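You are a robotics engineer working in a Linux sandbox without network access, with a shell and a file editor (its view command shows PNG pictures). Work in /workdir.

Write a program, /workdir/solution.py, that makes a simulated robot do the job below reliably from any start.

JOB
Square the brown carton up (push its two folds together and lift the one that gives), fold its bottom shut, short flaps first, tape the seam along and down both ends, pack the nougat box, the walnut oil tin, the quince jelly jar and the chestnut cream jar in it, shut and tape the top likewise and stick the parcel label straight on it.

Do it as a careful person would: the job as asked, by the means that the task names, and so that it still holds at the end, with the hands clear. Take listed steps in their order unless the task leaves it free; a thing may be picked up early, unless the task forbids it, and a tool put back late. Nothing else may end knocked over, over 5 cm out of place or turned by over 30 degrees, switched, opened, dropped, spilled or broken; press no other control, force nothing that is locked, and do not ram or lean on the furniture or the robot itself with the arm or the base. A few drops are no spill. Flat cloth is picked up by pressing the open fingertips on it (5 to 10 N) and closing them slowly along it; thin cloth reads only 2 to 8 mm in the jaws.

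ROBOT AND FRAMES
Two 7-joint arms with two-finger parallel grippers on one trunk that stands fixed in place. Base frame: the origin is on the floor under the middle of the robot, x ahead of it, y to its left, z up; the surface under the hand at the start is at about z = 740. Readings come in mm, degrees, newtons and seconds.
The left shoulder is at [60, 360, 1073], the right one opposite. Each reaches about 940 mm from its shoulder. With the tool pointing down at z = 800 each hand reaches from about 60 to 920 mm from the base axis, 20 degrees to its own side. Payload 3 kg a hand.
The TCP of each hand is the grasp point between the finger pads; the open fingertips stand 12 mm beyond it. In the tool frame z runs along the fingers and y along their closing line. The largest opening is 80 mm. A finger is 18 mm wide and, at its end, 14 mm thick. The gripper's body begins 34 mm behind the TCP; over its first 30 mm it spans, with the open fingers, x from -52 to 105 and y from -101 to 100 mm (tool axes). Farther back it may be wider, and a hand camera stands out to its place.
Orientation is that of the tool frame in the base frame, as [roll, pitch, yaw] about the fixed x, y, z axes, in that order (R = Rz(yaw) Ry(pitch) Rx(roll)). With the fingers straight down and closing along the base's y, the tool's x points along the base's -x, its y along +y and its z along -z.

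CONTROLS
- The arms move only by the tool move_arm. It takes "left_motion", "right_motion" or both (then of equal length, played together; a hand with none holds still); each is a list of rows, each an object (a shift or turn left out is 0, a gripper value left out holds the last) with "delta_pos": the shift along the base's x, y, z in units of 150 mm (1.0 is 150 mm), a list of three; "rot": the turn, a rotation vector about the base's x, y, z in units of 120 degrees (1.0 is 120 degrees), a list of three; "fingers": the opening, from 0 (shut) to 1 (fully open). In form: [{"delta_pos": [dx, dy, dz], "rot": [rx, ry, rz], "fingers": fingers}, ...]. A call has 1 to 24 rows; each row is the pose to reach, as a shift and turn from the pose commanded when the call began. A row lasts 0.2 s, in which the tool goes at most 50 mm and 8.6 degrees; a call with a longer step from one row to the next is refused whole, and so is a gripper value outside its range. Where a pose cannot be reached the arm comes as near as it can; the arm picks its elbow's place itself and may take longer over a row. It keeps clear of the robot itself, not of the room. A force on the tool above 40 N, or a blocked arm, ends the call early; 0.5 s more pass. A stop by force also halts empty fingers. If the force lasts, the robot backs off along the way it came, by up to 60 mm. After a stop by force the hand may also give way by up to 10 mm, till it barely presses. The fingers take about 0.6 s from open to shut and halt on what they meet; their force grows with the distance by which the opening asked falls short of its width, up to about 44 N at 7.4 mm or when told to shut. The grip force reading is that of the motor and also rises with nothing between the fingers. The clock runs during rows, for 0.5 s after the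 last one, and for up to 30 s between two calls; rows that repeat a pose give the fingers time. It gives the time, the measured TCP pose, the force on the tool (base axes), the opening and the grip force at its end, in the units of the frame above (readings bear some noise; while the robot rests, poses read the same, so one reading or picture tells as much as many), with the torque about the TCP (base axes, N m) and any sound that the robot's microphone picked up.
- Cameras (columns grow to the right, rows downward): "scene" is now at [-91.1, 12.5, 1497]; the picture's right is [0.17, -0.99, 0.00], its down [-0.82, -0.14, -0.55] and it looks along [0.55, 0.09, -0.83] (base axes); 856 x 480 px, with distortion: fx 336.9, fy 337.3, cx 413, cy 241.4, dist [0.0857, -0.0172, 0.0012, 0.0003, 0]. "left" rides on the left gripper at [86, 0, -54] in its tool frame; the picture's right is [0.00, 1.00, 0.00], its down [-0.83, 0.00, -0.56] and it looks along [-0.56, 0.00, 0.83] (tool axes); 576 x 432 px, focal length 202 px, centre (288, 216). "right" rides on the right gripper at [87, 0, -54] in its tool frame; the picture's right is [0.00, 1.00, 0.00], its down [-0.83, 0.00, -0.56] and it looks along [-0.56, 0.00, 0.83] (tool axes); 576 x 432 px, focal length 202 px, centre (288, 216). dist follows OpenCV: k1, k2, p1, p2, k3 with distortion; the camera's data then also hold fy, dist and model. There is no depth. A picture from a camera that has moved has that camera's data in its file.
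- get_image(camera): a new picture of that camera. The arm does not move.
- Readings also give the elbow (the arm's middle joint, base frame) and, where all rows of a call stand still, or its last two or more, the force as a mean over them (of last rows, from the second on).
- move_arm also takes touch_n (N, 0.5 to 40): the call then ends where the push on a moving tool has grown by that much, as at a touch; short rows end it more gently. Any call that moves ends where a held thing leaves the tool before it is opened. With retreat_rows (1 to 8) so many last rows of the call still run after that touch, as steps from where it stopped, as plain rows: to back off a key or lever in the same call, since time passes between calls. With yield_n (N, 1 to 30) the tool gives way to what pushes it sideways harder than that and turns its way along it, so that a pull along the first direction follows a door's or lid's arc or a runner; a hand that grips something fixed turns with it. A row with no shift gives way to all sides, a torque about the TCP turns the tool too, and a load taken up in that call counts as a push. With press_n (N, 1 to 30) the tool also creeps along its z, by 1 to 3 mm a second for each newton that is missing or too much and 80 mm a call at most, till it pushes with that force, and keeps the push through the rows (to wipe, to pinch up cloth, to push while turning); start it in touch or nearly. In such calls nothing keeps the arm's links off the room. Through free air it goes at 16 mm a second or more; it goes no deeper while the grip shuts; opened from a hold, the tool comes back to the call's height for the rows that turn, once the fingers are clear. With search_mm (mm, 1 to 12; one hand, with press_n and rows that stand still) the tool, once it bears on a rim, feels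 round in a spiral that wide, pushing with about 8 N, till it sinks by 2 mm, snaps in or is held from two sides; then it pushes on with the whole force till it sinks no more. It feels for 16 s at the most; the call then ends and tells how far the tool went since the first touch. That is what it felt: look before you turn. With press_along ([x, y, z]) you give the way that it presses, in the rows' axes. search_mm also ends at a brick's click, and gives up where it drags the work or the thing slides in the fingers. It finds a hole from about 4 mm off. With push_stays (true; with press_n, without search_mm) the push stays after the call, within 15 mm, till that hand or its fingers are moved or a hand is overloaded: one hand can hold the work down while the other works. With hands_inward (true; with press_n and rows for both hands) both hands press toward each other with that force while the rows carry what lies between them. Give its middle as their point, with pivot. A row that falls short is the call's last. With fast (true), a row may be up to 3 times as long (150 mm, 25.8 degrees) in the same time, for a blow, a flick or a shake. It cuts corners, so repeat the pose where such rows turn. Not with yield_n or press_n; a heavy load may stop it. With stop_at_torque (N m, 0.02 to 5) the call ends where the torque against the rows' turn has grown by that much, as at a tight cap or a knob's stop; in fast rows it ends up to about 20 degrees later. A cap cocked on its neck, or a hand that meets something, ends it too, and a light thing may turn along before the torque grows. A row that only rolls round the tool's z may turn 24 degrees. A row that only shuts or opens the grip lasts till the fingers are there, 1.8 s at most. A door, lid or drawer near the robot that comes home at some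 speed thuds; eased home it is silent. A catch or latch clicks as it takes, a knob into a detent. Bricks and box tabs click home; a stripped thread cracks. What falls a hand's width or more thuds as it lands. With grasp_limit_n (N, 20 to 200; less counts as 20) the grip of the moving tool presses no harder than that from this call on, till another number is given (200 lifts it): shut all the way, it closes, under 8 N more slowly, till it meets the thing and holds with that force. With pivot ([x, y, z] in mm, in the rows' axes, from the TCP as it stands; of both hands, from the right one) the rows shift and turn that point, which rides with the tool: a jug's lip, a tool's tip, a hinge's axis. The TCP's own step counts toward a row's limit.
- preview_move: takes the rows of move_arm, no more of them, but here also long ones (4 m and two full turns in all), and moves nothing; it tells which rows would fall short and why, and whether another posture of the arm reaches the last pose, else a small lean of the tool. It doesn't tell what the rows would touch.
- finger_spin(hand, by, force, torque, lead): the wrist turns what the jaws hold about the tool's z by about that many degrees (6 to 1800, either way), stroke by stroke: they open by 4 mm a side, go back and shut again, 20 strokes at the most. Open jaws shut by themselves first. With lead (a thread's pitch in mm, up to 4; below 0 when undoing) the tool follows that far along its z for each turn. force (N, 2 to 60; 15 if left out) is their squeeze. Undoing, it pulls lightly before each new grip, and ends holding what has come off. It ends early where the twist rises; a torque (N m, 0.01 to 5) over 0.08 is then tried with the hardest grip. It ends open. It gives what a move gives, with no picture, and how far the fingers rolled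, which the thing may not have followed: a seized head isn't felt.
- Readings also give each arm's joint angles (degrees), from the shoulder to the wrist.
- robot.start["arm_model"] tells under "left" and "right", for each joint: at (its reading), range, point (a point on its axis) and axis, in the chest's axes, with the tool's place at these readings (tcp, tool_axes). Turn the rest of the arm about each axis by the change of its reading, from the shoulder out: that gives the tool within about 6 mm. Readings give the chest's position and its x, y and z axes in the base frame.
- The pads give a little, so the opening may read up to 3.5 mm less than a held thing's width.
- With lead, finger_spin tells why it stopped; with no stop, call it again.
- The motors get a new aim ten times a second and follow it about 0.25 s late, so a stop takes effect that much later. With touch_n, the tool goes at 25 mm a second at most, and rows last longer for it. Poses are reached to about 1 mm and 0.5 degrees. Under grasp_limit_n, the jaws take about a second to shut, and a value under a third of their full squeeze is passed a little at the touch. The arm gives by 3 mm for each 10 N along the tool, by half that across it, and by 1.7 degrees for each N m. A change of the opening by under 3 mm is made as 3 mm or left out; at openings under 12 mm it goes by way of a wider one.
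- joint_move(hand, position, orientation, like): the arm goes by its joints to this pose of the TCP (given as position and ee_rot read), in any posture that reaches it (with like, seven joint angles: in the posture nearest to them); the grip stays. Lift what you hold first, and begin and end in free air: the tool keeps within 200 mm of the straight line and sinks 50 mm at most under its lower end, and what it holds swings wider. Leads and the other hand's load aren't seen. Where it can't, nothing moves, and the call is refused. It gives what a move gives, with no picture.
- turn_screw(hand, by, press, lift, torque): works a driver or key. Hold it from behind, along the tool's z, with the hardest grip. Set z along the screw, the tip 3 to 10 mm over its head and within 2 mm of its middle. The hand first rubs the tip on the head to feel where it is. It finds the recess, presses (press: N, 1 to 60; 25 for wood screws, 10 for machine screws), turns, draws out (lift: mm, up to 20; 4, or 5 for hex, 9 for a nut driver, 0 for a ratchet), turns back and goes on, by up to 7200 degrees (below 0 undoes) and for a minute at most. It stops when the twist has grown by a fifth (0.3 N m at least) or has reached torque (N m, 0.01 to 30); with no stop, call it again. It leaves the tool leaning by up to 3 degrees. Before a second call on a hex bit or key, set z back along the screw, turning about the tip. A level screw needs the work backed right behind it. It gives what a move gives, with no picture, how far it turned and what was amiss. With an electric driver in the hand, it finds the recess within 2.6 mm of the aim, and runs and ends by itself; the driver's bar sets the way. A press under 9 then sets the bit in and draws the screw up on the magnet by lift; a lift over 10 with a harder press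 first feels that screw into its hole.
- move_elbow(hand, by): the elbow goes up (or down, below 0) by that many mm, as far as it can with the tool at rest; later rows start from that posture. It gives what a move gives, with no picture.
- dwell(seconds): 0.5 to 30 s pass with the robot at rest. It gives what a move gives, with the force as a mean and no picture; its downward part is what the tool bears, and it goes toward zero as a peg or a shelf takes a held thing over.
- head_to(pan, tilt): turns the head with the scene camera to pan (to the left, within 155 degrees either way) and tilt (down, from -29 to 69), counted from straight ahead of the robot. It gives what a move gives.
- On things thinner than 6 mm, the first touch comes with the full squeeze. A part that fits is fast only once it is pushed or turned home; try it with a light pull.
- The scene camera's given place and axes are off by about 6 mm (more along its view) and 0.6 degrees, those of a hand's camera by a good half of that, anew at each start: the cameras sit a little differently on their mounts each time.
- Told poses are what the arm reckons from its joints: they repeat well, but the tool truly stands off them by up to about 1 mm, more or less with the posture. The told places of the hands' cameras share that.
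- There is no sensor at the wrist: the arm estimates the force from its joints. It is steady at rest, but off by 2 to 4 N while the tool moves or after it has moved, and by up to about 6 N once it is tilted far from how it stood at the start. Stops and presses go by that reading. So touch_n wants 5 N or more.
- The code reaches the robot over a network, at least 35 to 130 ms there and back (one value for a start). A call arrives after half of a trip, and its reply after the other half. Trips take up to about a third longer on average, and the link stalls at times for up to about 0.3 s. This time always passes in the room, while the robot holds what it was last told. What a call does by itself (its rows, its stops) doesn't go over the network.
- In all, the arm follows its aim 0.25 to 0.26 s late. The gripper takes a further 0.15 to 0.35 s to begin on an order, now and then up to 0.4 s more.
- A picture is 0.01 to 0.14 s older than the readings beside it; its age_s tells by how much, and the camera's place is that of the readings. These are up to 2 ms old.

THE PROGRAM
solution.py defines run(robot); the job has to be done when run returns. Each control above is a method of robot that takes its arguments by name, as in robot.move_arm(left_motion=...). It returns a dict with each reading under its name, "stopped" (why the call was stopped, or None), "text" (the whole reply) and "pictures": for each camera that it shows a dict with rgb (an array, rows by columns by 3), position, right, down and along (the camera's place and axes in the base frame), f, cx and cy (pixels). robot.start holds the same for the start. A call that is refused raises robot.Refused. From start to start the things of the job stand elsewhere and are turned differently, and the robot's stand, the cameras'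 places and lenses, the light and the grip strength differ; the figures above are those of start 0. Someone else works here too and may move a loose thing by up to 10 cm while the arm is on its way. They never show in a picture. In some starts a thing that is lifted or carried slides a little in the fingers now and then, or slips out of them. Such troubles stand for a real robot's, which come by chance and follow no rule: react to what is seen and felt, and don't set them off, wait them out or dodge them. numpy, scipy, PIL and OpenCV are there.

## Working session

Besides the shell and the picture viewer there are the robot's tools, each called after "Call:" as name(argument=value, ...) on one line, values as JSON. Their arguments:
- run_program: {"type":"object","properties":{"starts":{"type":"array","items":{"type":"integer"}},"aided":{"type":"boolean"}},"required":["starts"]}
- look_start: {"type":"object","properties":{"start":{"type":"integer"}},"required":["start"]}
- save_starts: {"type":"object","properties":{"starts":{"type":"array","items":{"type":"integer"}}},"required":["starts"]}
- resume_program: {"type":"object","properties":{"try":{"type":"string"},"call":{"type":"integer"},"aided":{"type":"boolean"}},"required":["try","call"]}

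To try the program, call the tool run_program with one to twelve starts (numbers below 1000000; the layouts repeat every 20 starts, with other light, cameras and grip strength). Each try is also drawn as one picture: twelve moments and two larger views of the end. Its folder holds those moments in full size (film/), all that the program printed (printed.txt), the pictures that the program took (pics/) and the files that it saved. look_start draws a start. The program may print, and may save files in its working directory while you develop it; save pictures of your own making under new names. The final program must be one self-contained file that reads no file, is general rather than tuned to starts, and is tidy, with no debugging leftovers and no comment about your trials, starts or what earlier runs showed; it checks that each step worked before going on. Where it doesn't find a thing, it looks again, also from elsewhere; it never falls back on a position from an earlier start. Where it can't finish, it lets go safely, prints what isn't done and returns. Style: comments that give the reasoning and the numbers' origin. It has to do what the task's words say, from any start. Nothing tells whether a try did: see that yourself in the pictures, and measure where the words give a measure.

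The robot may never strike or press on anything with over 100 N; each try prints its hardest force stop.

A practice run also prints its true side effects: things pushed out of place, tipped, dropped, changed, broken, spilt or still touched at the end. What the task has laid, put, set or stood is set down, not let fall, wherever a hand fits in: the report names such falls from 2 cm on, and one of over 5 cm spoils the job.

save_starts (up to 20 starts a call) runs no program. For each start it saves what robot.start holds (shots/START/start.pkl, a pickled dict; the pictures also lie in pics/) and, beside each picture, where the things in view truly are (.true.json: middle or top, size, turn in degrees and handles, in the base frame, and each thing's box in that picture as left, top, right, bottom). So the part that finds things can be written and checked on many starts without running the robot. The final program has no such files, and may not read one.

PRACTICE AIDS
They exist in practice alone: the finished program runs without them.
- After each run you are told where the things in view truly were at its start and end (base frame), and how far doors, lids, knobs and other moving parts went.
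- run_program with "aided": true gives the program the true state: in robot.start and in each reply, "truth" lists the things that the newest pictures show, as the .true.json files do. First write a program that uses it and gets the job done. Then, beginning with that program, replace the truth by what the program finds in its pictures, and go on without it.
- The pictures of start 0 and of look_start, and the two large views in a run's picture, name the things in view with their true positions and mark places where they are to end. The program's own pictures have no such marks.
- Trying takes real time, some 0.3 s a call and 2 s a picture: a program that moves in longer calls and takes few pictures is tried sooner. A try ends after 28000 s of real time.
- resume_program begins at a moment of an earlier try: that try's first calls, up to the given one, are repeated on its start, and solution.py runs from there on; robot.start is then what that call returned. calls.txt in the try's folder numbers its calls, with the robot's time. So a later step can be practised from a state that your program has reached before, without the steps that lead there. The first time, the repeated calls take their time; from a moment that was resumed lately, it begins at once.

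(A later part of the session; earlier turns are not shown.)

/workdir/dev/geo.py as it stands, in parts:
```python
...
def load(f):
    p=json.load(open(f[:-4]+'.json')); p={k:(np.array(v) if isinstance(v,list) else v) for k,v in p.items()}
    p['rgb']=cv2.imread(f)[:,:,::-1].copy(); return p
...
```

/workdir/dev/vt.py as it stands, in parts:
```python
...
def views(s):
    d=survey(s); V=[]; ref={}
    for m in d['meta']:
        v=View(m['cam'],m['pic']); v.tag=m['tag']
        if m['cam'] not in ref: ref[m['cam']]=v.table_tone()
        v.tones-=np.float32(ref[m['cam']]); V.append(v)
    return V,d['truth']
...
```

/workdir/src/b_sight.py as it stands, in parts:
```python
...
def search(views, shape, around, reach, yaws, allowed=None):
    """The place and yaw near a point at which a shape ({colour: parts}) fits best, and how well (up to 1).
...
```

```bash
cd /workdir; for s in 71 80 82; do echo "## $s"; python3 dev/filt.py runs/107_start$s/log.txt | tail -22 | cut -c1-190; done
```

```text
## 71
  spot tape gun [ 495.1 -784.6 -107.9] 0.32 0.36 ERR [-14.9 5.4] 1.1 3
  spot tape gun [ 263.1 169.2 -159.2] 0.28 0.23 ERR [-194.9 980.2] 20.8 1
  spot tape gun [456.3 487.8 -9.1] 0.3 0.53 ERR [ -1.7 1298.8] -9.1 2
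  spot tape gun [465.5 507.9 -1.2] 0.32 0.63 ERR [ 7.5 1318.9] -1.2 3
square the carton up #120; #143; #164; #192; fold the short flaps #212; fold the long flaps #245; tape the seam #276; #298;     gun in hand: centre err [ 0.1 0.1 -3.3] roller side err 6.2 [ 
#375; #395; #415; #435; turn the carton over #512; #532; #550; bend the long flaps #568; pack the nougat box #607;   took nougat box 43.5 13.7 [ 0 -0 -0.]
  #618 heard: thud
DROP nougat box carry 26 #620 [ 518 -201 1000.] 40.5
TROUBLE pack the nougat box the nougat box has slipped from the fingers
#632;   aside nougat box
  aside walnut oil tin
DROP walnut oil tin carry 4 #645 [348 48 810.] 15.0
TROUBLE pack the nougat box the walnut oil tin has slipped from the fingers
#657;   aside nougat box
  aside walnut oil tin
#681;   aside nougat box
  aside walnut oil tin
#705;   aside nougat box
  aside walnut oil tin
#729;   aside nougat box
  aside walnut oil tin
GAVE UP could not pack the nougat box
## 80
  took nougat box 43.6 13.5 [-1 1 -0.]
#762;   took nougat box 43.6 13.6 [ 3 -0 2.]
DROP nougat box carry 37 #777 [ 455 -282 777.] 43.6
TROUBLE pack the nougat box the held thing left the tool (practice)
#793;   took nougat box 43.6 13.3 [3 0 0.]
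    packed nougat box [ 1.1 -30.1 21 ] -179.0 0 [743, 778]
pack the walnut oil tin #818;   #829 heard: thud
  #829 STOP row 8 (left hand): the held thing left the tool; the commanded pose is now the measured one
DROP walnut oil tin carry 20 #831 [ 512 222 1000.] 0.0
TROUBLE pack the walnut oil tin the walnut oil tin has slipped from the fingers
#844;     packed walnut oil tin [-0.5 45.3 37 ] 90.0 0 [743, 810]
pack the quince jelly jar #870;     packed quince jelly jar [-52.9 2.2 38 ] 103.0 0 [747, 809]
pack the chestnut cream jar #895;     packed chestnut cream jar [52.2 3.1 38 ] 99.0 0 [747, 809]
bend the long flaps #920;   carton [ 463 -280.6 -89.3 90.4 9.8 -2.5 -19 -2.8] 0.68 0.83 ERR [ 0.8 -0.1] -0.3 0.6 [19.3 0.6 1.1 -2.8]
#957;   carton [ 463 -280.6 -89.5 90.2 -20.5 -5.1 -69.7 -3.5] 0.66 0.76 ERR [ 0.8 -0.4] -0.5 0.4 [ 0.1 0.6 -49.6 -3.5]
#989; TROUBLE bend the long flaps neither arm finds a way
  carton [ 463.1 -280.7 -89.6 90.2 -20.8 -5.1 -69.9 -3.8] 0.66 0.78 ERR [ 0.8 -0.4] -0.6 0.4 [ -0.2 0.6 -49.8 -3.8]
#1000; TROUBLE bend the long flaps neither arm finds a way
  carton [ 463.2 -280.8 -89.5 90.2 -21.1 -5 -70.3 -3.7] 0.66 0.77 ERR [ 1 -0.5] -0.5 0.4 [ -0.5 0.7 -50.2 -3.7]
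#1011; TROUBLE bend the long flaps neither arm finds a way
  carton [ 463 -280.6 -89.6 90.2 -20.9 -4.9 -70.2 -3.1] 0.66 0.77 ERR [ 0.8 -0.4] -0.6 0.4 [ -0.3 0.8 -50.1 -3.1]
GAVE UP could not bend the long flaps
## 82
    bent #652 (89.8, [424, -250, 792], 91, 90) f90 r90 b90 l90 / f-93 r0 b-48 l-16 L [-4 1 8.] R [-4 -1 22.]
pack the nougat box #666;   took nougat box 43.3 15.1 [-1 -1 0.]
  #677 heard: thud
DROP nougat box carry 12 #679 [ 477 256 1001.] 41.4
TROUBLE pack the nougat box the nougat box has slipped from the fingers
#692;   took nougat box 43.3 15.1 [-2 -3 -2.]
DROP nougat box carry 44 #708 [ 499 -248 788.] 43.1
TROUBLE pack the nougat box the held thing left the tool (practice)
#725;   took nougat box 43.3 15.2 [-3 -3 4.]
  #737 heard: thud
DROP nougat box carry 22 #739 [ 495 -82 1000.] 41.4
TROUBLE pack the nougat box the nougat box has slipped from the fingers
#752;   aside nougat box
  slide [33 62.8 0 ]
  MOVED #767 nougat box [471, -71, 757] [485, -47, 757]
#777;   aside nougat box
  slide [19.4 38.7 0 ]
  MOVED #794 nougat box [485, -47, 756] [505, -10, 756]
#805;   took nougat box 43.3 14.9 [-2 -1 1.]
DROP nougat box carry 4 #818 [526 -3 892.] 41.4
TROUBLE pack the nougat box the nougat box has slipped from the fingers
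GAVE UP could not pack the nougat box
```

```bash
cd /workdir && cat > dev/drops.py <<'E'
"""what became of each dropped thing"""
import sys,glob,re,pickle,numpy as np
for d in sorted(glob.glob('/workdir/runs/%s*'%sys.argv[1])):
    L=open(d+'/log.txt').read().split('\n'); f=open(d+'/views.pkl','rb'); R=[]
    while len(R)<700:
        try: r=pickle.load(f); R.append((r['n'],pickle.loads(r['truth'])))
        except EOFError: break
    ev=[]
    for i,l in enumerate(L):
        m=re.match(r'DROP (\w+ \w+).*? (\w+) (\d+) #(\d+) (\[.*\])',l)
        if m: ev.append((int(m[4]),m[1],m[2]+m[3],m[5],i))
        elif 'STOP' in l and 'left the tool' in l and not any('DROP' in x for x in L[i:i+3]): ev.append((int(re.search(r'#(\d+)',l)[1]),'tape gun' if 'right hand' in l else 'left','REAL','',i))
    for n,name,how,at,i in ev[:8]:
        T=next((t for k,t in R if k>n+12),None) or R[-1][1]; g=next((v for k,v in T.items() if name in k),None)
        nxt=next((int(re.search(r'#(\d+)',x)[1]) for x in L[i:] if x.startswith(('ACT','DONE','=='))),-1)
        print(d[-2:],n,name[:6],how,re.sub(r'\.? +',' ',at),'->',g and (np.round(g['centre']).astype(int).tolist(),g['yaw'],g['tilt']),'next act +%d'%(nxt-n))
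E
python3 dev/drops.py 107
```

```text
71 74 tape g carry_gun17 [ 512 -686 802.] -> ([506, -637, 769], 94.0, 0) next act +46
71 94 tape g carry_gun34 [ 504 -760 802.] -> ([510, -790, 769], -109.0, 0) next act +26
71 620 nougat carry26 [ 518 -201 1000.] -> ([501, -181, 757], 4.0, 0) next act +12
71 645 walnut carry4 [348 48 810.] -> ([349, 45, 773], 88.0, 0) next act +12
72 446 tape g lay_strip114 [ 556 -336 1156.] -> ([667, -556, 767], -49.0, 176) next act +208
72 480 tape g REAL  -> ([396, -790, 767], 176.0, 174) next act +174
72 1509 tape g lay_strip139 [ 588 -549 943.] -> ([673, -495, 789], 165.0, 90) next act +200
72 1613 tape g REAL  -> ([698, -478, 767], -179.0, 176) next act +96
73 328 tape g REAL  -> ([608, -484, 767], 152.0, 176) next act +68
73 329 tape g REAL  -> ([608, -484, 767], 152.0, 176) next act +67
73 443 tape g lay_strip132 [ 593 -542 942.] -> ([612, -689, 767], 171.0, 176) next act +395
74 74 tape g carry_gun5 [ 416 -633 803.] -> ([447, -628, 769], -4.0, 0) next act +27
74 728 chestn carry30 [ 483 -394 921.] -> ([486, -400, 778], 77.0, 0) next act +12
74 1058 tape g lay_strip23 [ 606 -614 937.] -> ([657, -652, 789], -162.0, 90) next act +92
75 96 quince carry12 [514 192 902.] -> ([507, 269, 771], 46.0, 180) next act +64
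75 686 nougat carry30 [ 502 -219 806.] -> ([541, 264, 757], -103.0, 0) next act +12
75 940 tape g REAL  -> ([634, -371, 789], 162.0, 90) next act +93
75 1050 tape g lay_strip18 [ 575 -590 922.] -> ([550, -555, 769], -141.0, 0) next act +61
75 1431 tape g REAL  -> ([511, -687, 769], -154.0, 0) next act +28
76 105 tape g REAL  -> ([411, -529, 769], 54.0, 0) next act +44
76 122 tape g REAL  -> ([453, -589, 769], 3.0, 0) next act +27
76 672 nougat carry45 [ 476 -250 784.] -> ([402, 290, 757], 75.0, 0) next act +17
76 754 quince carry32 [ 482 -202 841.] -> ([483, -201, 778], -91.0, 0) next act +12
76 1049 tape g lay_strip47 [ 604 -389 937.] -> ([384, -760, 769], -170.0, 0) next act +65
77 73 tape g carry_gun5 [ 550 -492 803.] -> ([588, -485, 769], -4.0, 0) next act +52
77 95 tape g carry_gun36 [ 490 -684 773.] -> ([592, -485, 769], -4.0, 0) next act +30
77 1135 tape g carry_gun15 [ 521 -576 802.] -> ([491, -554, 769], 108.0, 0) next act +51
77 1156 tape g carry_gun25 [ 562 -450 778.] -> ([492, -556, 769], 108.0, 0) next act +30
78 462 tape g lay_strip125 [ 641 -458 1046.] -> ([383, -813, 769], -168.0, 1) next act +516Traceback (most recent call last):
  File "/workdir/dev/drops.py", line 16, in <module>
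    print(d[-2:],n,name[:6],how,re.sub(r'\.? +',' ',at),'->',g and (np.round(g['centre']).astype(int).tolist(),g['yaw'],g['tilt']),'next act +%d'%(nxt-n))
                                                                                                               ~^^^^^^^
KeyError: 'yaw'
```

```bash
cd /workdir; ls; wc -l src/*.py; cat dev/final; cat dev/aid.py
```

```text
__pycache__
dev
pics
runs
shots
solution.py
src
start0
v
   470 src/a_motion.py
   220 src/b_sight.py
   322 src/c_things.py
  1061 src/d_job.py
    13 src/e_run.py
  2086 total
#!/usr/bin/env python3
# builds the clean solution.py
import glob,re,os
os.chdir('/workdir')
s=''.join(open(f).read() for f in sorted(glob.glob('src/[a-e]_*.py')))
s=re.sub(r'(?m)^ *(note|tr|gun_truth|good_truth|label_truth|gun_note)\(.*\n','',s)
open('solution.py','w').write(s); compile(s,'solution.py','exec')
print(len(s.split('\n')),'lines; long:',[i+1 for i,l in enumerate(s.split('\n')) if len(l)>120])

# ---- development aids
import re, pickle, time, traceback, warnings, base64
warnings.filterwarnings('ignore')
np.set_printoptions(precision=1,suppress=True,linewidth=200)
LOG=open('log.txt','w'); KNOWN={}; DATA=[]; RESUME=None; ROBOT=[None]
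def note(*a):
    print(*a,file=LOG); LOG.flush()
def truth(rep):
    t=rep.get('truth') or []
    if isinstance(t,dict): t=t['things']
    return {x['name']:x for x in t}
def true_carton(like):
    """the true carton in the stance of like"""
    g=lambda n:vec(*KNOWN['brown carton'+n]['centre'])
    l,r,f,k=g(' left wall'),g(' right wall'),g(''),g(' back wall'); mid=(l+r+f+k)/4
    u=heading(KNOWN['brown carton']['yaw']); u=u if u@like.u>0 else -u
    c=like.but(foot=mid,yaw=like.yaw+wrap(bearing(u)-like.yaw)); skew=KNOWN['brown carton left wall']['now']
    flaps=[]
    for side in SIDES:
        m,_,out,_,h=c.but(skew=skew).wall(side); p=m+c.axes[:,2]*(h+20)
        n=min((n for n in KNOWN if n.endswith(' flap')),key=lambda n:np.linalg.norm(vec(*KNOWN[n]['centre'])-p))
        flaps.append(KNOWN[n]['now'])
    return c.but(skew=skew,flaps=flaps)
def versus(eyes,name,got):
    try:
        if name=='carton':
            t=true_carton(got); return 'ERR',(got.foot-t.foot)[:2],round(got.yaw-t.yaw,1),round(got.skew-t.skew,1),got.flaps-t.flaps
        t=KNOWN[{'tape gun':'red tape gun'}.get(name,name)]; p=vec(*t['centre'][:2])
        if name==FEEDER: p=p-heading(t['yaw']+90)[:2]*12.4
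        return 'ERR',got[:2]-p,0 if 'jar' in name else round(wrap(got[2]-t['yaw'],180),1)
    except KeyError: return ()
class Counted:
    def __init__(s,r,n=0): s.r=r; s.n=n; s.start=r.start; s.Refused=r.Refused; KNOWN.update(truth(r.start))
    def __getattr__(s,k):
        def f(**kw):
            out=getattr(s.r,k)(**kw); s.n+=1; s.last=out; T=truth(out)
            for n,t in T.items():
                if n in KNOWN and 'carton' not in n and np.linalg.norm(vec(*t['centre'])-KNOWN[n]['centre'])>12 and abs(t['centre'][2]-KNOWN[n]['centre'][2])<2 and t['foot_top_z'][0]<742: note('  MOVED #%d'%s.n,n,KNOWN[n]['centre'],t['centre'])
            KNOWN.update(T)
            for l in out['text'].split('\n'):
                if l.startswith('heard') and not re.fullmatch(r'heard:( rip,?)+',l): note('  #%d'%s.n,l[:80])
            if out.get('stopped'): note('  #%d STOP'%s.n,out['stopped'][:150])
            return out
        return f
_view=Eyes.view
def _saving(self,name):
    v=_view(self,name); p=self.rig.robot.last['pictures'][name]
    DATA.append(dict(n=self.rig.robot.n,name=name,told=v.told,error=v.error.copy(),tone=self.table_tones[name],clear=np.packbits(v.clear>0.5),truth=pickle.dumps(KNOWN),pic={k:x for k,x in p.items() if k!='rgb'}))
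    with open('views.pkl','ab') as f: pickle.dump(DATA[-1],f)
    return v
Eyes.view=_saving
def tr(rig,tag=''):
    f=KNOWN.get('brown carton'); fl=' / '.join(' '.join('%s%.0f'%(s[0],KNOWN.get('brown carton %s %s flap'%(s,end),{'now':0})['now']) for s in SIDES) for end in('bottom','top')) if f else ''
    note('   ',tag,'#%d'%rig.robot.n,f and (KNOWN['brown carton left wall']['now'],f['centre'],f['yaw'],f['tilt']),fl,'L',rig.force('left').round(),'R',rig.force('right').round())

def gun_truth(rig,grip):
    g=KNOWN.get('red tape gun')
    if g:
        p,R=compose(rig.pose('right'),inverse(grip)); c,h=(R.T@(vec(*x)-p)-Z*29 for x in(g['centre'],g['handles'][0]))
        note('    gun in hand: centre err',c,'roller side err %.1f'%(c[2]+(c[2]-h[2])*141.5/93),rig.force('right').round())
def good_truth(rig,carton,name):
    g=KNOWN.get(name)
    if g: note('    packed',name,turn(Z,-carton.yaw)@(vec(*g['centre'])-carton.foot),g['yaw'],g['tilt'],g['foot_top_z'])
def label_truth(rig,tag):
    l=KNOWN.get('parcel label')
    if l: note('    label',tag,l['centre'],l['yaw'],l['tilt'],l['foot_top_z'],rig.force('left').round())
def save_job(job,k):
    e=job.eyes; B=lambda b:b and dict(b.__dict__)
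    pickle.dump(dict(n=job.rig.robot.n,k=k,start={a:b for a,b in job.rig.robot.first.items() if a not in('pictures','truth')},things={n:B(b) for n,b in job.things.items()},
        table=B(e.table),errors=e.errors,tones=e.table_tones,mounts=e.mounts,home=B(job.gun_home),stand=job.gun_stand,station=job.station,known=KNOWN,
        carton={n:getattr(job.carton,n) for n in('foot','yaw','lying','shut_below','shut_above','skew','flaps')}),open('ck_%d.pkl'%k,'wb'))
def boot(robot):
    r=Counted(robot); r.first=robot.start
    if not RESUME: return Job(r),0
    S=pickle.loads(base64.b64decode(RESUME)); r.n=S['n']; r.first=S['start']; KNOWN.update(S['known'])
    def B(d):
        b=Block.__new__(Block); b.stance=0; b.__dict__.update(d); return b
    r.start={**S['start'],**r.dwell(seconds=.5)}; r.start['arm_model']=S['start']['arm_model']
    r.start['pictures']={h:dict(position=X,right=X,down=Y,along=Z) for h in HANDS}
    job=Job(r); e=job.eyes; job.things.update({n:B(d) for n,d in S['things'].items()})
    e.table,e.errors,e.table_tones,e.mounts=B(S['table']),S['errors'],S['tones'],S['mounts']
    job.gun_home,job.station,job.carton=B(S["home"]),S["station"],Carton(**S['carton'])
    job.gun_stand=S.get('stand') or (job.things[GUN].foot,job.things[GUN].yaw); job.things['oddments']=Block((250,-535,60),(110,170,120)).put(e.table.foot,0)
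    if CALL:
        r.get_image(camera='scene')
        r.n=CALL+1; job.carton=true_carton(job.carton.but(**STANCE))
    for n in FIX: t=KNOWN[n]; job.things[n]=KINDS[n].body.put(t['centre'],t['yaw'])
    job.carton=e.carton(job.carton)
    return job,S['k']
UNTIL=99; CALL=0; STANCE={}; FIX=[]
def run(robot):
    t0=time.time(); job=None
    try:
        job,first=boot(robot)
        for k,(what,step) in enumerate(job.steps()):
            if k<first: continue
            if k>=UNTIL: return
            note('==',k,what,'#%d'%job.rig.robot.n,'%.0fs'%(time.time()-t0)); step(); save_job(job,k+1)
        job.tidy_up(); note('DONE #%d'%job.rig.robot.n,'%.0fs'%(time.time()-t0),job.rig.reply.get('t'))
    except Trouble as e: note('GAVE UP',e)
    except Exception: note(traceback.format_exc()[-900:])
def gun_note(rig,tag):
    g=KNOWN.get('red tape gun')
    if g: note('    gun',tag,'#%d'%rig.robot.n,g['centre'],g['yaw'],g['tilt'],g['foot_top_z'],rig.aim['right'][0],rig.force('right').round(),rig.width('right'))
```

```bash
cd /workdir; sed -n 1,480p src/d_job.py
```

```text
# --------------------------------------------------------------------------------------------------------- job

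# Grips on the tape gun, as the hand's pose in the gun's axes. All take the handle's front end, near the weight.
GUN_GRIPS = [(vec(-35, -17, 32), R) for R in (frame(-Z, -X), frame(-Z, X), turn(Y, -25) @ frame(-Z, X))]
WORK_GRIP = GUN_GRIPS[-1]
ROLLER = vec(141.5, -49.5, 29)                              # the middle of its roller, whose radius is 12
TAB = 46                                                    # the leaflet shows the tape half way down the end walls

# How each good is packed: its place (along u, v and up), the camera's side there, the hand's lean from that side,
# and how far from the middle and how deep the fingers take it. The hand (202 by 157 mm) only fits
# into the carton, or over its rim, in these ways. The short flaps make the floor 4 mm higher at the ends.
Packing = namedtuple('Packing', 'slot camera lean offset depth')
PACKING = {
    NOUGAT: Packing(vec(0, -30, 5), Y, 12, 22, 14),
    TIN: Packing(vec(0, 46.5, 5), Y, 15, 0, 32),
    QUINCE: Packing(vec(-55, 0, 9), X, 0, 0, 12),
    CHESTNUT: Packing(vec(55, 0, 9), -X, 0, 0, 12),
}
# Opening and force. The thin box gives by 3 mm under the gentlest grip; the upturned gun has to swing in the fingers.
SQUEEZE = {(NOUGAT, 0): (41, 20), (GUN, 1): (0, 22)}
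TABLE_TOP = Block((0, 0, TABLE / 2), (4000, 4000, TABLE))
CIRCLE = np.vstack([drum(0, 0, 140, [0]), drum(0, 0, 210, [120])])  # the room in which the carton and the fingers turn
FOOTING = drum(0, 0, 105, [0])                              # this much of it has to be table
STILL = np.zeros(3), np.eye(3)
EDGE = (-9, 0, 12)                                          # the fingertips' edge away from the camera


def swings(a, b):
    """Ways from one pose to another with the wrist turning either way round."""
    middle = between(a, b, 0.5)
    return [[a, middle, b], [a, (middle[0], turn(Z, 180) @ middle[1]), b]]


def on_gun(stand, grip):
    """The hand's pose for a grip on the gun that lies at a stand (foot, yaw)."""
    return compose((stand[0], turn(Z, stand[1])), grip)


def roll_of(gun):
    """The middle of the gun's tape roll."""
    return gun.centre + gun.axes @ vec(37, 10, 0)


def load_points(block, grip):
    """The hand and what it holds, in tool axes."""
    return np.vstack([hand_points(30), (block.points(30) - grip[0]) @ grip[1]])


class Job:
    def __init__(self, robot):
        self.rig = Rig(robot)
        self.eyes, self.things = Eyes(self.rig), self.rig.things
        self.carton = self.station = self.gun_home = self.gun_stand = self.pick = None
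        self.expected, self.attempt = [], 0

    # ------------------------------------------------------------------------------------------ ways of working

    def achieve(self, what, done, action, tries=3):
        """Acts on the carton and looks at it until it is as it should be."""
        for self.attempt in range(tries):
            if done(self.carton):
                return
            self.expected = []                              # the action says how it may leave the carton
            note('ACT', what, action.__name__, '#%d' % self.rig.robot.n)
            try:
                action(self.carton)
            except Trouble as trouble:
                print(f'While trying to {what}: {trouble}')
                note('TROUBLE', what, trouble)
                self.expected *= not isinstance(trouble, Cramped)
                self.back_off()
            self.carton = self.eyes.carton(*self.expected, self.carton)
            if GUN in self.eyes.lost or not self.gun_at(self.gun_stand, 50):
                with suppress(Trouble):
                    self.move_gun([self.gun_stand])
                self.carton = self.eyes.carton(self.carton)
            tr(self.rig)
        if not done(self.carton):
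            raise Trouble(f'could not {what}')

    def back_off(self):
        """Lets go and draws the hands back along their fingers, then up and aside."""
        rig = self.rig
        for hand in HANDS:
            if rig.aim[hand][0][2] < CLEAR - 5:
                with suppress(Trouble):
                    rig.grip(hand, min(80, rig.width(hand) + 12))
                    rig.slide(hand, -40 * rig.aim[hand][1][:, 2], step=10)
        for way_out, hand in product((rig.rise, rig.park, rig.park), HANDS):      # one may wait for the other
            with suppress(Trouble):
                way_out(hand)

    def best(self, options, enough=10, least=0):
        """The first option (hand, ..., its way or both hands' ways) that is followed with ease, else the easiest."""
        eases = []
        for option in options:
            ways = option[-1] if isinstance(option[-1], dict) else {option[0]: option[-1]}
            eases.append((self.rig.ease(**ways), option))
            if eases[-1][0] >= enough:
                break
        ease, option = max(eases, key=lambda pair: pair[0], default=(0, None))
        note('  best', len(eases), round(ease))
        if ease <= least:
            raise Cramped('neither arm finds a way')
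        return option

    def free_place(self, wish, cloud, footing, but=(), also=()):
        """The place near a wish at which a cloud of points is clear of all things and others are on the table.

        The arms' reach is wide but shallow, so it rather gives way sideways.
        """
        spots = Plan(level(wish), (300, 400), 10).points.reshape(-1, 3)
        spots = spots[self.eyes.table.distance(spots[:, None] + footing).max(1) < 0]
        blocks = [thing for name, thing in self.things.items() if name not in but] + list(also)
        for spot in spots[np.argsort(np.linalg.norm((spots - level(wish)) * (3, 1, 0), axis=1))]:
            if all(block.distance(cloud + spot).min() > 8 for block in blocks):
                return spot
        return None

    def take(self, name, choose):
        """Grips a thing. choose gives (hand, opening, way) for it; the way begins with the grip."""
        rig, eyes, stance = self.rig, self.eyes, self.things[name].stance

        def seen_from(hand, pose):
            rig.move(**{hand: pose})
            return eyes.spot(name, [eyes.view(hand)], self.things[name].foot) and self.things[name].stance == stance

        for _ in range(4):
            before = self.things[name]
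            hand, opening, way = choose(before)
            over = shifted(way[0], Z * 70 + (before.foot - level(way[0][0])) * (stance > 0))
            rig.prepare(fingers=opening, but=name, **{hand: [over] + way})
            if not any(seen_from(hand, shifted(over, Z * up)) for up in (0, 130)):
                break
            thing = self.things[name]                       # someone may have moved it meanwhile
            twist = wrap(thing.yaw - before.yaw, 360 if name == GUN or stance else 180)
            twist *= len(STANCES[name][stance].yaws) > 1    # an upright jar is the same all round
            if distance(thing.foot, before.foot) < 7 and abs(twist) < 7:
                self.pick = thing.foot + turn(Z, twist) @ (way[0][0] - before.foot), turn(Z, twist) @ way[0][1]
                rig.move(step=15, wary=True, **{hand: [shifted(self.pick, Z * 50), self.pick]})
                if not 15 < rig.grip(hand, *SQUEEZE.get((name, stance), (0, 200))) < opening - 3 or rig.squeeze(hand) < 5:
                    break
                note('  took', name, rig.width(hand), rig.squeeze(hand), rig.force(hand).round())
                return hand, opening, [self.pick] + way[1:]
        eyes.lost.add(name)
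        raise Trouble(f'the {name} is not where it seemed to be')

    def look_again(self, name, hand, pose):
        """Makes sure from close by that a thing has not been moved or misjudged."""
        before = self.things[name]
        self.rig.move(**{hand: pose})
        self.eyes.spot(name, [self.eyes.view(hand)], before.foot)
        if distance(self.things[name].foot, before.foot) > 12 or self.things[name].stance != before.stance:
            raise Trouble(f'the {name} is not as it seemed')

    def grips(self, name, thing, packing, camera=-X):
        """Grips on a good, as (opening, pose): first those with the most room and the camera on the given side."""
        size, found = 2 * KINDS[name].body.half, []
        for angle in {NOUGAT: (0, 180), TIN: (0, 180, 90, 270)}.get(name, range(0, 360, 30)) if not thing.stance else ():
            along = heading(thing.yaw + angle)
            pose = (thing.foot + along * packing.offset + Z * (size[2] - packing.depth + 12),
                    leaning(along, -along, packing.lean))
            for slack in (22, 12):
                opening = size[int(angle % 180 == 0)] + slack
                room = self.rig.room([shifted(pose, Z * 200), pose], hand_points(opening), name, [self.carton.block()])
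                if room > 2:
                    edgewise = name == TIN and angle % 180 > 0
                    found.append((min(room, 8) + slack / 2 + 2 * along @ camera - 6 * edgewise, opening, pose))
                    break
        return [grip[1:] for grip in sorted(found, key=lambda grip: -grip[0])]

    def carry(self, name, choose):
        """Takes a good along a way whose last poses lead straight down to its place, and lets go there."""
        rig = self.rig
        hand, _, way = self.take(name, choose)
        width, thing = rig.width(hand), self.things[name]

        def check_hold():
            if abs(rig.width(hand) - width) > 4 or rig.squeeze(hand) < 5:
                self.things[name] = KINDS[name].body.put(rig.aim[hand][0], thing.yaw)
                self.eyes.lost.add(name)
                raise Trouble(f'the {name} has slipped from the fingers')

        try:
            rig.move(step=10, **{hand: at_height(way[0], min(way[0][0][2] + 40, way[1][0][2]))})
            rig.move(step=30, **{hand: way[1:-2]})
            rig.move(step=10, **{hand: way[-2]})
            rig.move(step=4, **{hand: way[-1]})
        except Trouble:                                     # if it is still in the hand, it goes back to where it stood
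            check_hold()
            rig.move(step=25, **{hand: [at_height(rig.aim[hand], way[1][0][2]), way[2], way[1]]})
            rig.move(step=8, **{hand: way[0]})
            raise
        note('  carried', name, rig.force(hand).round(), KNOWN.get(name, {}).get('foot_top_z'))
        check_hold()
        centre, axes = compose(compose(way[-1], inverse(way[0])), (thing.centre, thing.axes))
        self.things[name] = KINDS[name].body.put(centre, bearing(axes[:, 0]))
        self.eyes.lost.discard(name)
        rig.grip(hand, width + 14)
        rig.move(step=15, **{hand: [way[-2], shifted(way[-2], Z * 60)]})

    # ------------------------------------------------------------------------------------------------ making room

    def survey(self):
        """Finds everything and takes the gun out of the way."""
        self.carton = self.eyes.survey()
        self.gun_home = self.things[GUN]
        self.choose_station()
        self.gun_stand = self.move_gun(list(islice(self.gun_stands(), 4)))

    def choose_station(self):
        """The place where the carton is worked on has room for it lying flat and for the hands at their widest."""
        flat, lying = Carton(-Y * HALF_SHORT, -90, lying=True, skew=2), Carton((0, 0), -90, lying=True, shut_below=True)
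        poses = self.rolling_way(lying, lying.but(lying=False), 'left', 45)[::2]
        poses += self.rolling_way(Carton((0, 0), -90, lying=False), lying, 'left', 45)[::2]
        poses += [self.left_stop(flat, a, -15) for a in (2, 60, 75, 92)]
        shape = np.vstack([hand_points(80, 30), drum(0, 0, 55, (-130, -200))])            # with the wrist
        hands = np.vstack([shape @ R.T + p - Z * TABLE for p, R in poses])
        cloud = np.vstack([flat.block().points(25) - Z * TABLE, hands + Y * 8, CIRCLE])
        self.station = self.free_place(vec(500, -180), cloud, FOOTING, but=[GUN])
        if self.station is None or self.station[1] < -290:  # so far right, the left arm would be at full stretch
            self.station = self.free_place(vec(500, -180), cloud, FOOTING, but=[GUN, *GOODS])
        if self.station is None:
            raise Trouble('there is no room on the table')
        note('station', self.station, 'table', self.eyes.table.foot)
        for name in GOODS * 2:
            if name in self.things and self.things[name].distance(cloud + self.station).min() < 5:
                with suppress(Trouble):
                    self.set_aside(name, self.things[name].foot, cloud + self.station)
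                self.back_off()
                self.eyes.find(name, self.eyes.overview(self.things[name].foot, 200))

    def set_aside(self, name, wish, keep_free):
        """Moves a good or, if it is hemmed in, a neighbour of it."""
        foot = self.things[name].foot
        around = np.vstack([keep_free, Block(foot, (170, 170, 20)).points(25)])
        for good in sorted(set(GOODS) & set(self.things), key=lambda good: distance(self.things[good].foot, foot)):
            with suppress(Cramped):
                return self.move_good(good, *((wish, keep_free) if good == name else (self.things[good].foot, around)))
        raise Cramped(f'the {name} is hemmed in')

    def move_good(self, name, wish, keep_free):
        """Moves a good as near to a wish as it can stand clear of some points, with room round it for the hand."""
        rig, body, carton = self.rig, KINDS[name].body, self.carton.block()
        upright = PACKING[name]._replace(lean=0, offset=0, depth=23 if name == TIN else 12)
        others = [thing for other, thing in self.things.items() if other != name] + [carton]

        def moves(thing):
            spots = Plan(level(wish), (300, 400), 20).points.reshape(-1, 3)
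            for spot in spots[np.argsort(np.linalg.norm(spots - level(wish), axis=1))]:
                moved = body.put(spot, thing.yaw)
                if (self.eyes.table.distance(spot) < -60 and distance(spot, thing.foot) > 20 and spot[0] < 680
                        and min(other.distance(moved.points(15)).min() for other in others) > 35
                        and moved.distance(keep_free).min() > 20
                        and all(self.grips(name, body.put(spot + 6 * heading(a), thing.yaw), PACKING[name])
                                for a in (0, 120, 240))):
                    yield spot - thing.foot

        def lifts(thing):
            top = thing.axes[:, 2]
            if thing.stance:    # a toppled jar is stood up on the way; at these leans the hand clears the table
                grips = [(74, (thing.centre + top * 10, leaning(top * side, top, lean)))
                         for side, lean in ((-1, 50), (1, 30))]
                turns = [turn(Z, a) @ turn(np.cross(top, Z), 93) for a in (0, 70, -70, 140, -140)]
            else:
                grips, turns = self.grips(name, thing, upright)[:4], [np.eye(3)]
            for by, R, (opening, grip), hand in product(islice(moves(thing), 3), turns, grips, HANDS):
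                end = compose((thing.foot + by + Z * body.half[2], R), shifted(grip, -thing.centre))
                low = not thing.stance and rig.room([grip, end], load_points(thing, grip), name, [carton]) > 5
                way = [shifted(between(grip, end, share), Z * (15 if low else 100)) for share in (0, 0.5, 1)]
                if rig.room([grip] + way + [end], hand_points(opening), name, [carton]) > 3:
                    yield hand, opening, [grip] + way + [shifted(end, Z * 14), end]

        rig.park(*HANDS)
        try:
            note('  aside', name)
            self.carry(name, lambda thing: self.best(lifts(thing)))
        except Cramped:
            if name != NOUGAT:                              # a taller thing would topple
                raise
            thing = self.things[name]
            self.slide_away(name, thing.foot + Z * 2 * body.half[2], moves(thing), 6)

    def slide_away(self, name, top, moves, newtons):
        """Where there is no room for the fingers beside a thing, their tips press on its top and slide it away."""
        rig, thing, carton = self.rig, self.things[name], [self.carton.block()]

        def room(by):
            return rig.room([STILL, shifted(STILL, by)], thing.points(15), name, carton)

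        def options():
            for by in moves:
                if room(by) > min(4, room(0 * by) - 1):
                    for hand, angle in product(HANDS, (180, 135, 225, 90, 270)):
                        way = [place(top + step, leaning(heading(angle))) for step in (Z * 105, Z * 8, Z * 8 + by)]
                        if rig.room(way, hand_points(0), name, carton) > 3:
                            yield hand, by, way

        hand, by, way = self.best(islice(options(), 30))
        note('  slide', by)
        rig.prepare(fingers=0, but=name, **{hand: way})
        self.look_again(name, hand, way[0])
        rig.move(step=15, wary=True, **{hand: way[1]})
        if rig.feel(hand, -Z, newtons, 21):
            rig.slide(hand, by, step=8)
            self.things[name] = STANCES[name][thing.stance].body.put(thing.foot + by, thing.yaw, thing.stance)
        rig.slide(hand, Z * 60, step=15)
        rig.rise(hand)

    def gun_stands(self):
        """Places (foot, yaw) for the gun beside the station, with its head towards the robot, as it is taken up."""
        wish = self.station - X * 40 - Y * 450
        for width, yaw in product((720, 660), (195, 170, 180, 220, 145)):     # the hands' room beside the flat carton
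            cloud = KINDS[GUN].body.points(25) @ turn(Z, yaw).T
            bench = Block(self.station - Y * 30, (330, width, 300))
            foot = self.free_place(wish, cloud, cloud * 0.9, but=[GUN], also=[bench])
            if foot is not None and self.rig.ease(right=[on_gun((foot, yaw), WORK_GRIP)]) > 8:
                yield foot, yaw

    def gun_at(self, stand, slack):
        gun = self.things[GUN]
        return not gun.stance and distance(gun.foot, stand[0]) < slack and abs(wrap(gun.yaw - stand[1])) < slack / 2.5

    def move_gun(self, stands):
        """Brings the gun to the first of these stands that it can be taken to, and gives that stand."""
        rig, eyes = self.rig, self.eyes
        if not stands:
            raise Trouble('there is no place for the tape gun')
        for attempts_left in range(12, -1, -1):
            rig.park('left')
            gun = eyes.find(GUN, [eyes.view('right'), eyes.view('scene')])
            for stand in stands:
                if self.gun_at(stand, 25):
                    eyes.lost.discard(GUN)
                    return stand
            if attempts_left:
                with self.gun_mishaps():
                    try:
                        (self.carry_gun, self.turn_gun_over, self.topple_gun)[min(gun.stance, 2)](stands)
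                    except Cramped:
                        if self.pick:
                            raise
                        self.drag_gun(stands)
        raise Trouble('could not move the tape gun')

    @contextmanager
    def gun_mishaps(self):
        """After a mishap, a gun that is still in the hand goes back where it was taken from."""
        rig, self.pick = self.rig, None
        try:
            yield
        except Trouble as trouble:
            print(f'While working with the tape gun: {trouble}')
            note('TROUBLE gun', trouble)
            if self.pick:
                self.eyes.lost.add(GUN)
                with suppress(Trouble):
                    if 15 < rig.width('right') < 30 and rig.squeeze('right') > 5:
                        if distance(rig.aim['right'][0], self.pick[0]) > 30:
                            rig.prepare(loaded=True, but=GUN, right=[self.pick])
                        self.set_gun_down(self.pick)
            self.back_off()

    def room_at_gun(self, way, opening=60):
        """True if the hand can come down on the start of a way near the gun and follow it."""
        way = [shifted(way[0], Z * 250)] + way
        return bool(self.rig.room(way, hand_points(opening), GUN, [self.carton.block()]) > 2)

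    def carry_gun(self, stands):
        """Level and as low as things allow."""
        rig = self.rig

        def options(gun, lift):
            for grip, stand in product(GUN_GRIPS, stands):
                start, end = on_gun((gun.foot, gun.yaw), grip), on_gun(stand, grip)
                for way in swings(shifted(start, Z * lift), shifted(end, Z * lift)) * self.room_at_gun([start]):
                    if rig.room(way, load_points(KINDS[GUN].body, grip), GUN, [self.carton.block()]) > 8:
                        yield 'right', 60, [start] + way + [end, at_height(end, 1000)]

        def lowest(gun):
            with suppress(Cramped):
                return self.best(options(gun, 30), least=2)
            return self.best(options(gun, 130))

        way = self.take(GUN, lowest)[2]
        rig.move(right=way[1], step=12)
        rig.move(right=way[2:4], step=25, swing=6)
        self.set_gun_down(way[4])

    def set_gun_down(self, pose):
        rig = self.rig
        rig.move(right=shifted(pose, Z * 25), step=20)
        rig.move(right=shifted(pose, Z), step=5)
        rig.grip('right', 60)
        rig.slide('right', Z * 70, step=20)
        rig.rise('right')

    def turn_gun_over(self, stands):
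        """Lifted by its tail, the upturned gun swings in the fingers till it hangs; it is laid down the other way.

        Friction holds it 20 degrees short of plumb, so the hand tips from one side to the other on the way.
        """
        rig = self.rig

        def arc(stand, side, camera):                       # the fingers are 291 mm from the roller's front
            return [on_gun(stand, (vec(153 - 291 * cosd(a) + 27 * sind(a), 17 * side, 291 * sind(a) + 30 * cosd(a)),
                                   leaning(X * camera, -X, a / 3))) for a in range(0, 81, 10)]

        def places():
            yield from stands
            for yaw in (90, 0, 135, 45):                    # any free place will do for now
                cloud = KINDS[GUN].body.points(25) @ turn(Z, yaw).T
                foot = self.free_place(vec(520, stands[0][0][1]), cloud * 1.2, cloud, [GUN], [self.carton.block()])
                if foot is not None:
                    yield foot, yaw

        def options(gun):
            for lift, stand, camera in product((30, 130), places(), (-1, 1)):
                up, down = arc((gun.foot, gun.yaw), 1, camera), arc(stand, -1, -camera)[::-1]
                for way in swings(shifted(up[-1], Z * lift), shifted(down[0], Z * lift)) * self.room_at_gun(up):
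                    if rig.room([(p, np.eye(3)) for p, _ in way], drum(0, 0, 90, (-290, -200, -100, 0)), GUN,
                                [self.carton.block()]) > 0:
                        yield 'right', 60, up + way + down

        way = self.take(GUN, lambda gun: self.best(options(gun)))[2]
        self.pick = None                                    # there is no way back
        rig.move(right=way[1:12], step=12, swing=5)
        gun_note(rig, 'hanging')
        rig.move(right=way[12:-1], step=10)
        gun_note(rig, 'laid')
        self.set_gun_down(way[-1])
        gun_note(rig, 'down')

    def topple_gun(self, stands):
        """The gun that stands on edge is taken by the top of its roll and tipped over; if there is room, hub upward.

        It falls by itself from 26 degrees on. The hand leans towards the tail, away from the raised roller.
        """
        rig, gun, carton = self.rig, self.things[GUN], [self.carton.block()]
        tail, hub, roll = -heading(gun.yaw), gun.axes[:, 2], roll_of(gun)

        def options():
            for push, back, camera in product((-hub, hub), (0, 70, 130), (tail, -tail)):
                R, by = leaning(camera, tail, 28), -push * back
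                grip, edge = roll - 38 * R[:, 2], level(roll) + push * 27
                way = [(grip, R)] + [compose((edge + by + Z * 3, turn(np.cross(Z, push), a)), (grip - edge, R))
                                     for a in range(0, 43, 7)]
                way.append(shifted(way[-1], -70 * way[-1][1][:, 2]))
                fallen = KINDS[GUN].body.put(gun.foot + by + push * 80, gun.yaw)
                if (self.eyes.table.distance(np.array([fallen.centre, gun.centre + by])).max() < -80
                        and self.room_at_gun(way, 80) and rig.room([STILL], fallen.points(30), GUN, carton) > -10
                        and (not back or rig.room([shifted(STILL, by)], gun.points(30), GUN, carton) > 0)):
                    yield 'right', way

        way = self.best(options(), 5)[1]
        rig.prepare(fingers=80, but=GUN, right=way)
        rig.move(right=shifted(way[0], Z * 90))
        rig.move(right=way[0], step=15, wary=True)
        if not 45 < rig.grip('right', 0) < 65:
            raise Trouble('the tape gun is not where it seemed to be')
        rig.move(right=way[1:-1], step=10, swing=4)
        gun_note(rig, 'tipped')
        rig.grip('right', 80)
        rig.move(right=way[-1], step=6)
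        rig.rise('right')

    def drag_gun(self, stands):
        """Slides the gun out into the open, and rather towards a stand."""
        gun = self.things[GUN]

        def merit(by):
            room = self.rig.room([shifted(STILL, by)], gun.points(30), GUN, [self.carton.block()])
            inside = 50 - self.eyes.table.distance(gun.points() + by).max()
            return min(room, inside, 90) - distance(gun.foot + by, stands[0][0]) / 10

        moves = sorted((heading(a) * far for a in range(0, 360, 30) for far in (70, 140)), key=merit, reverse=True)
        self.slide_away(GUN, roll_of(gun) + Z * (54 if gun.stance > 1 else 25), moves[:12], 10)

    def drag(self, carton):
```

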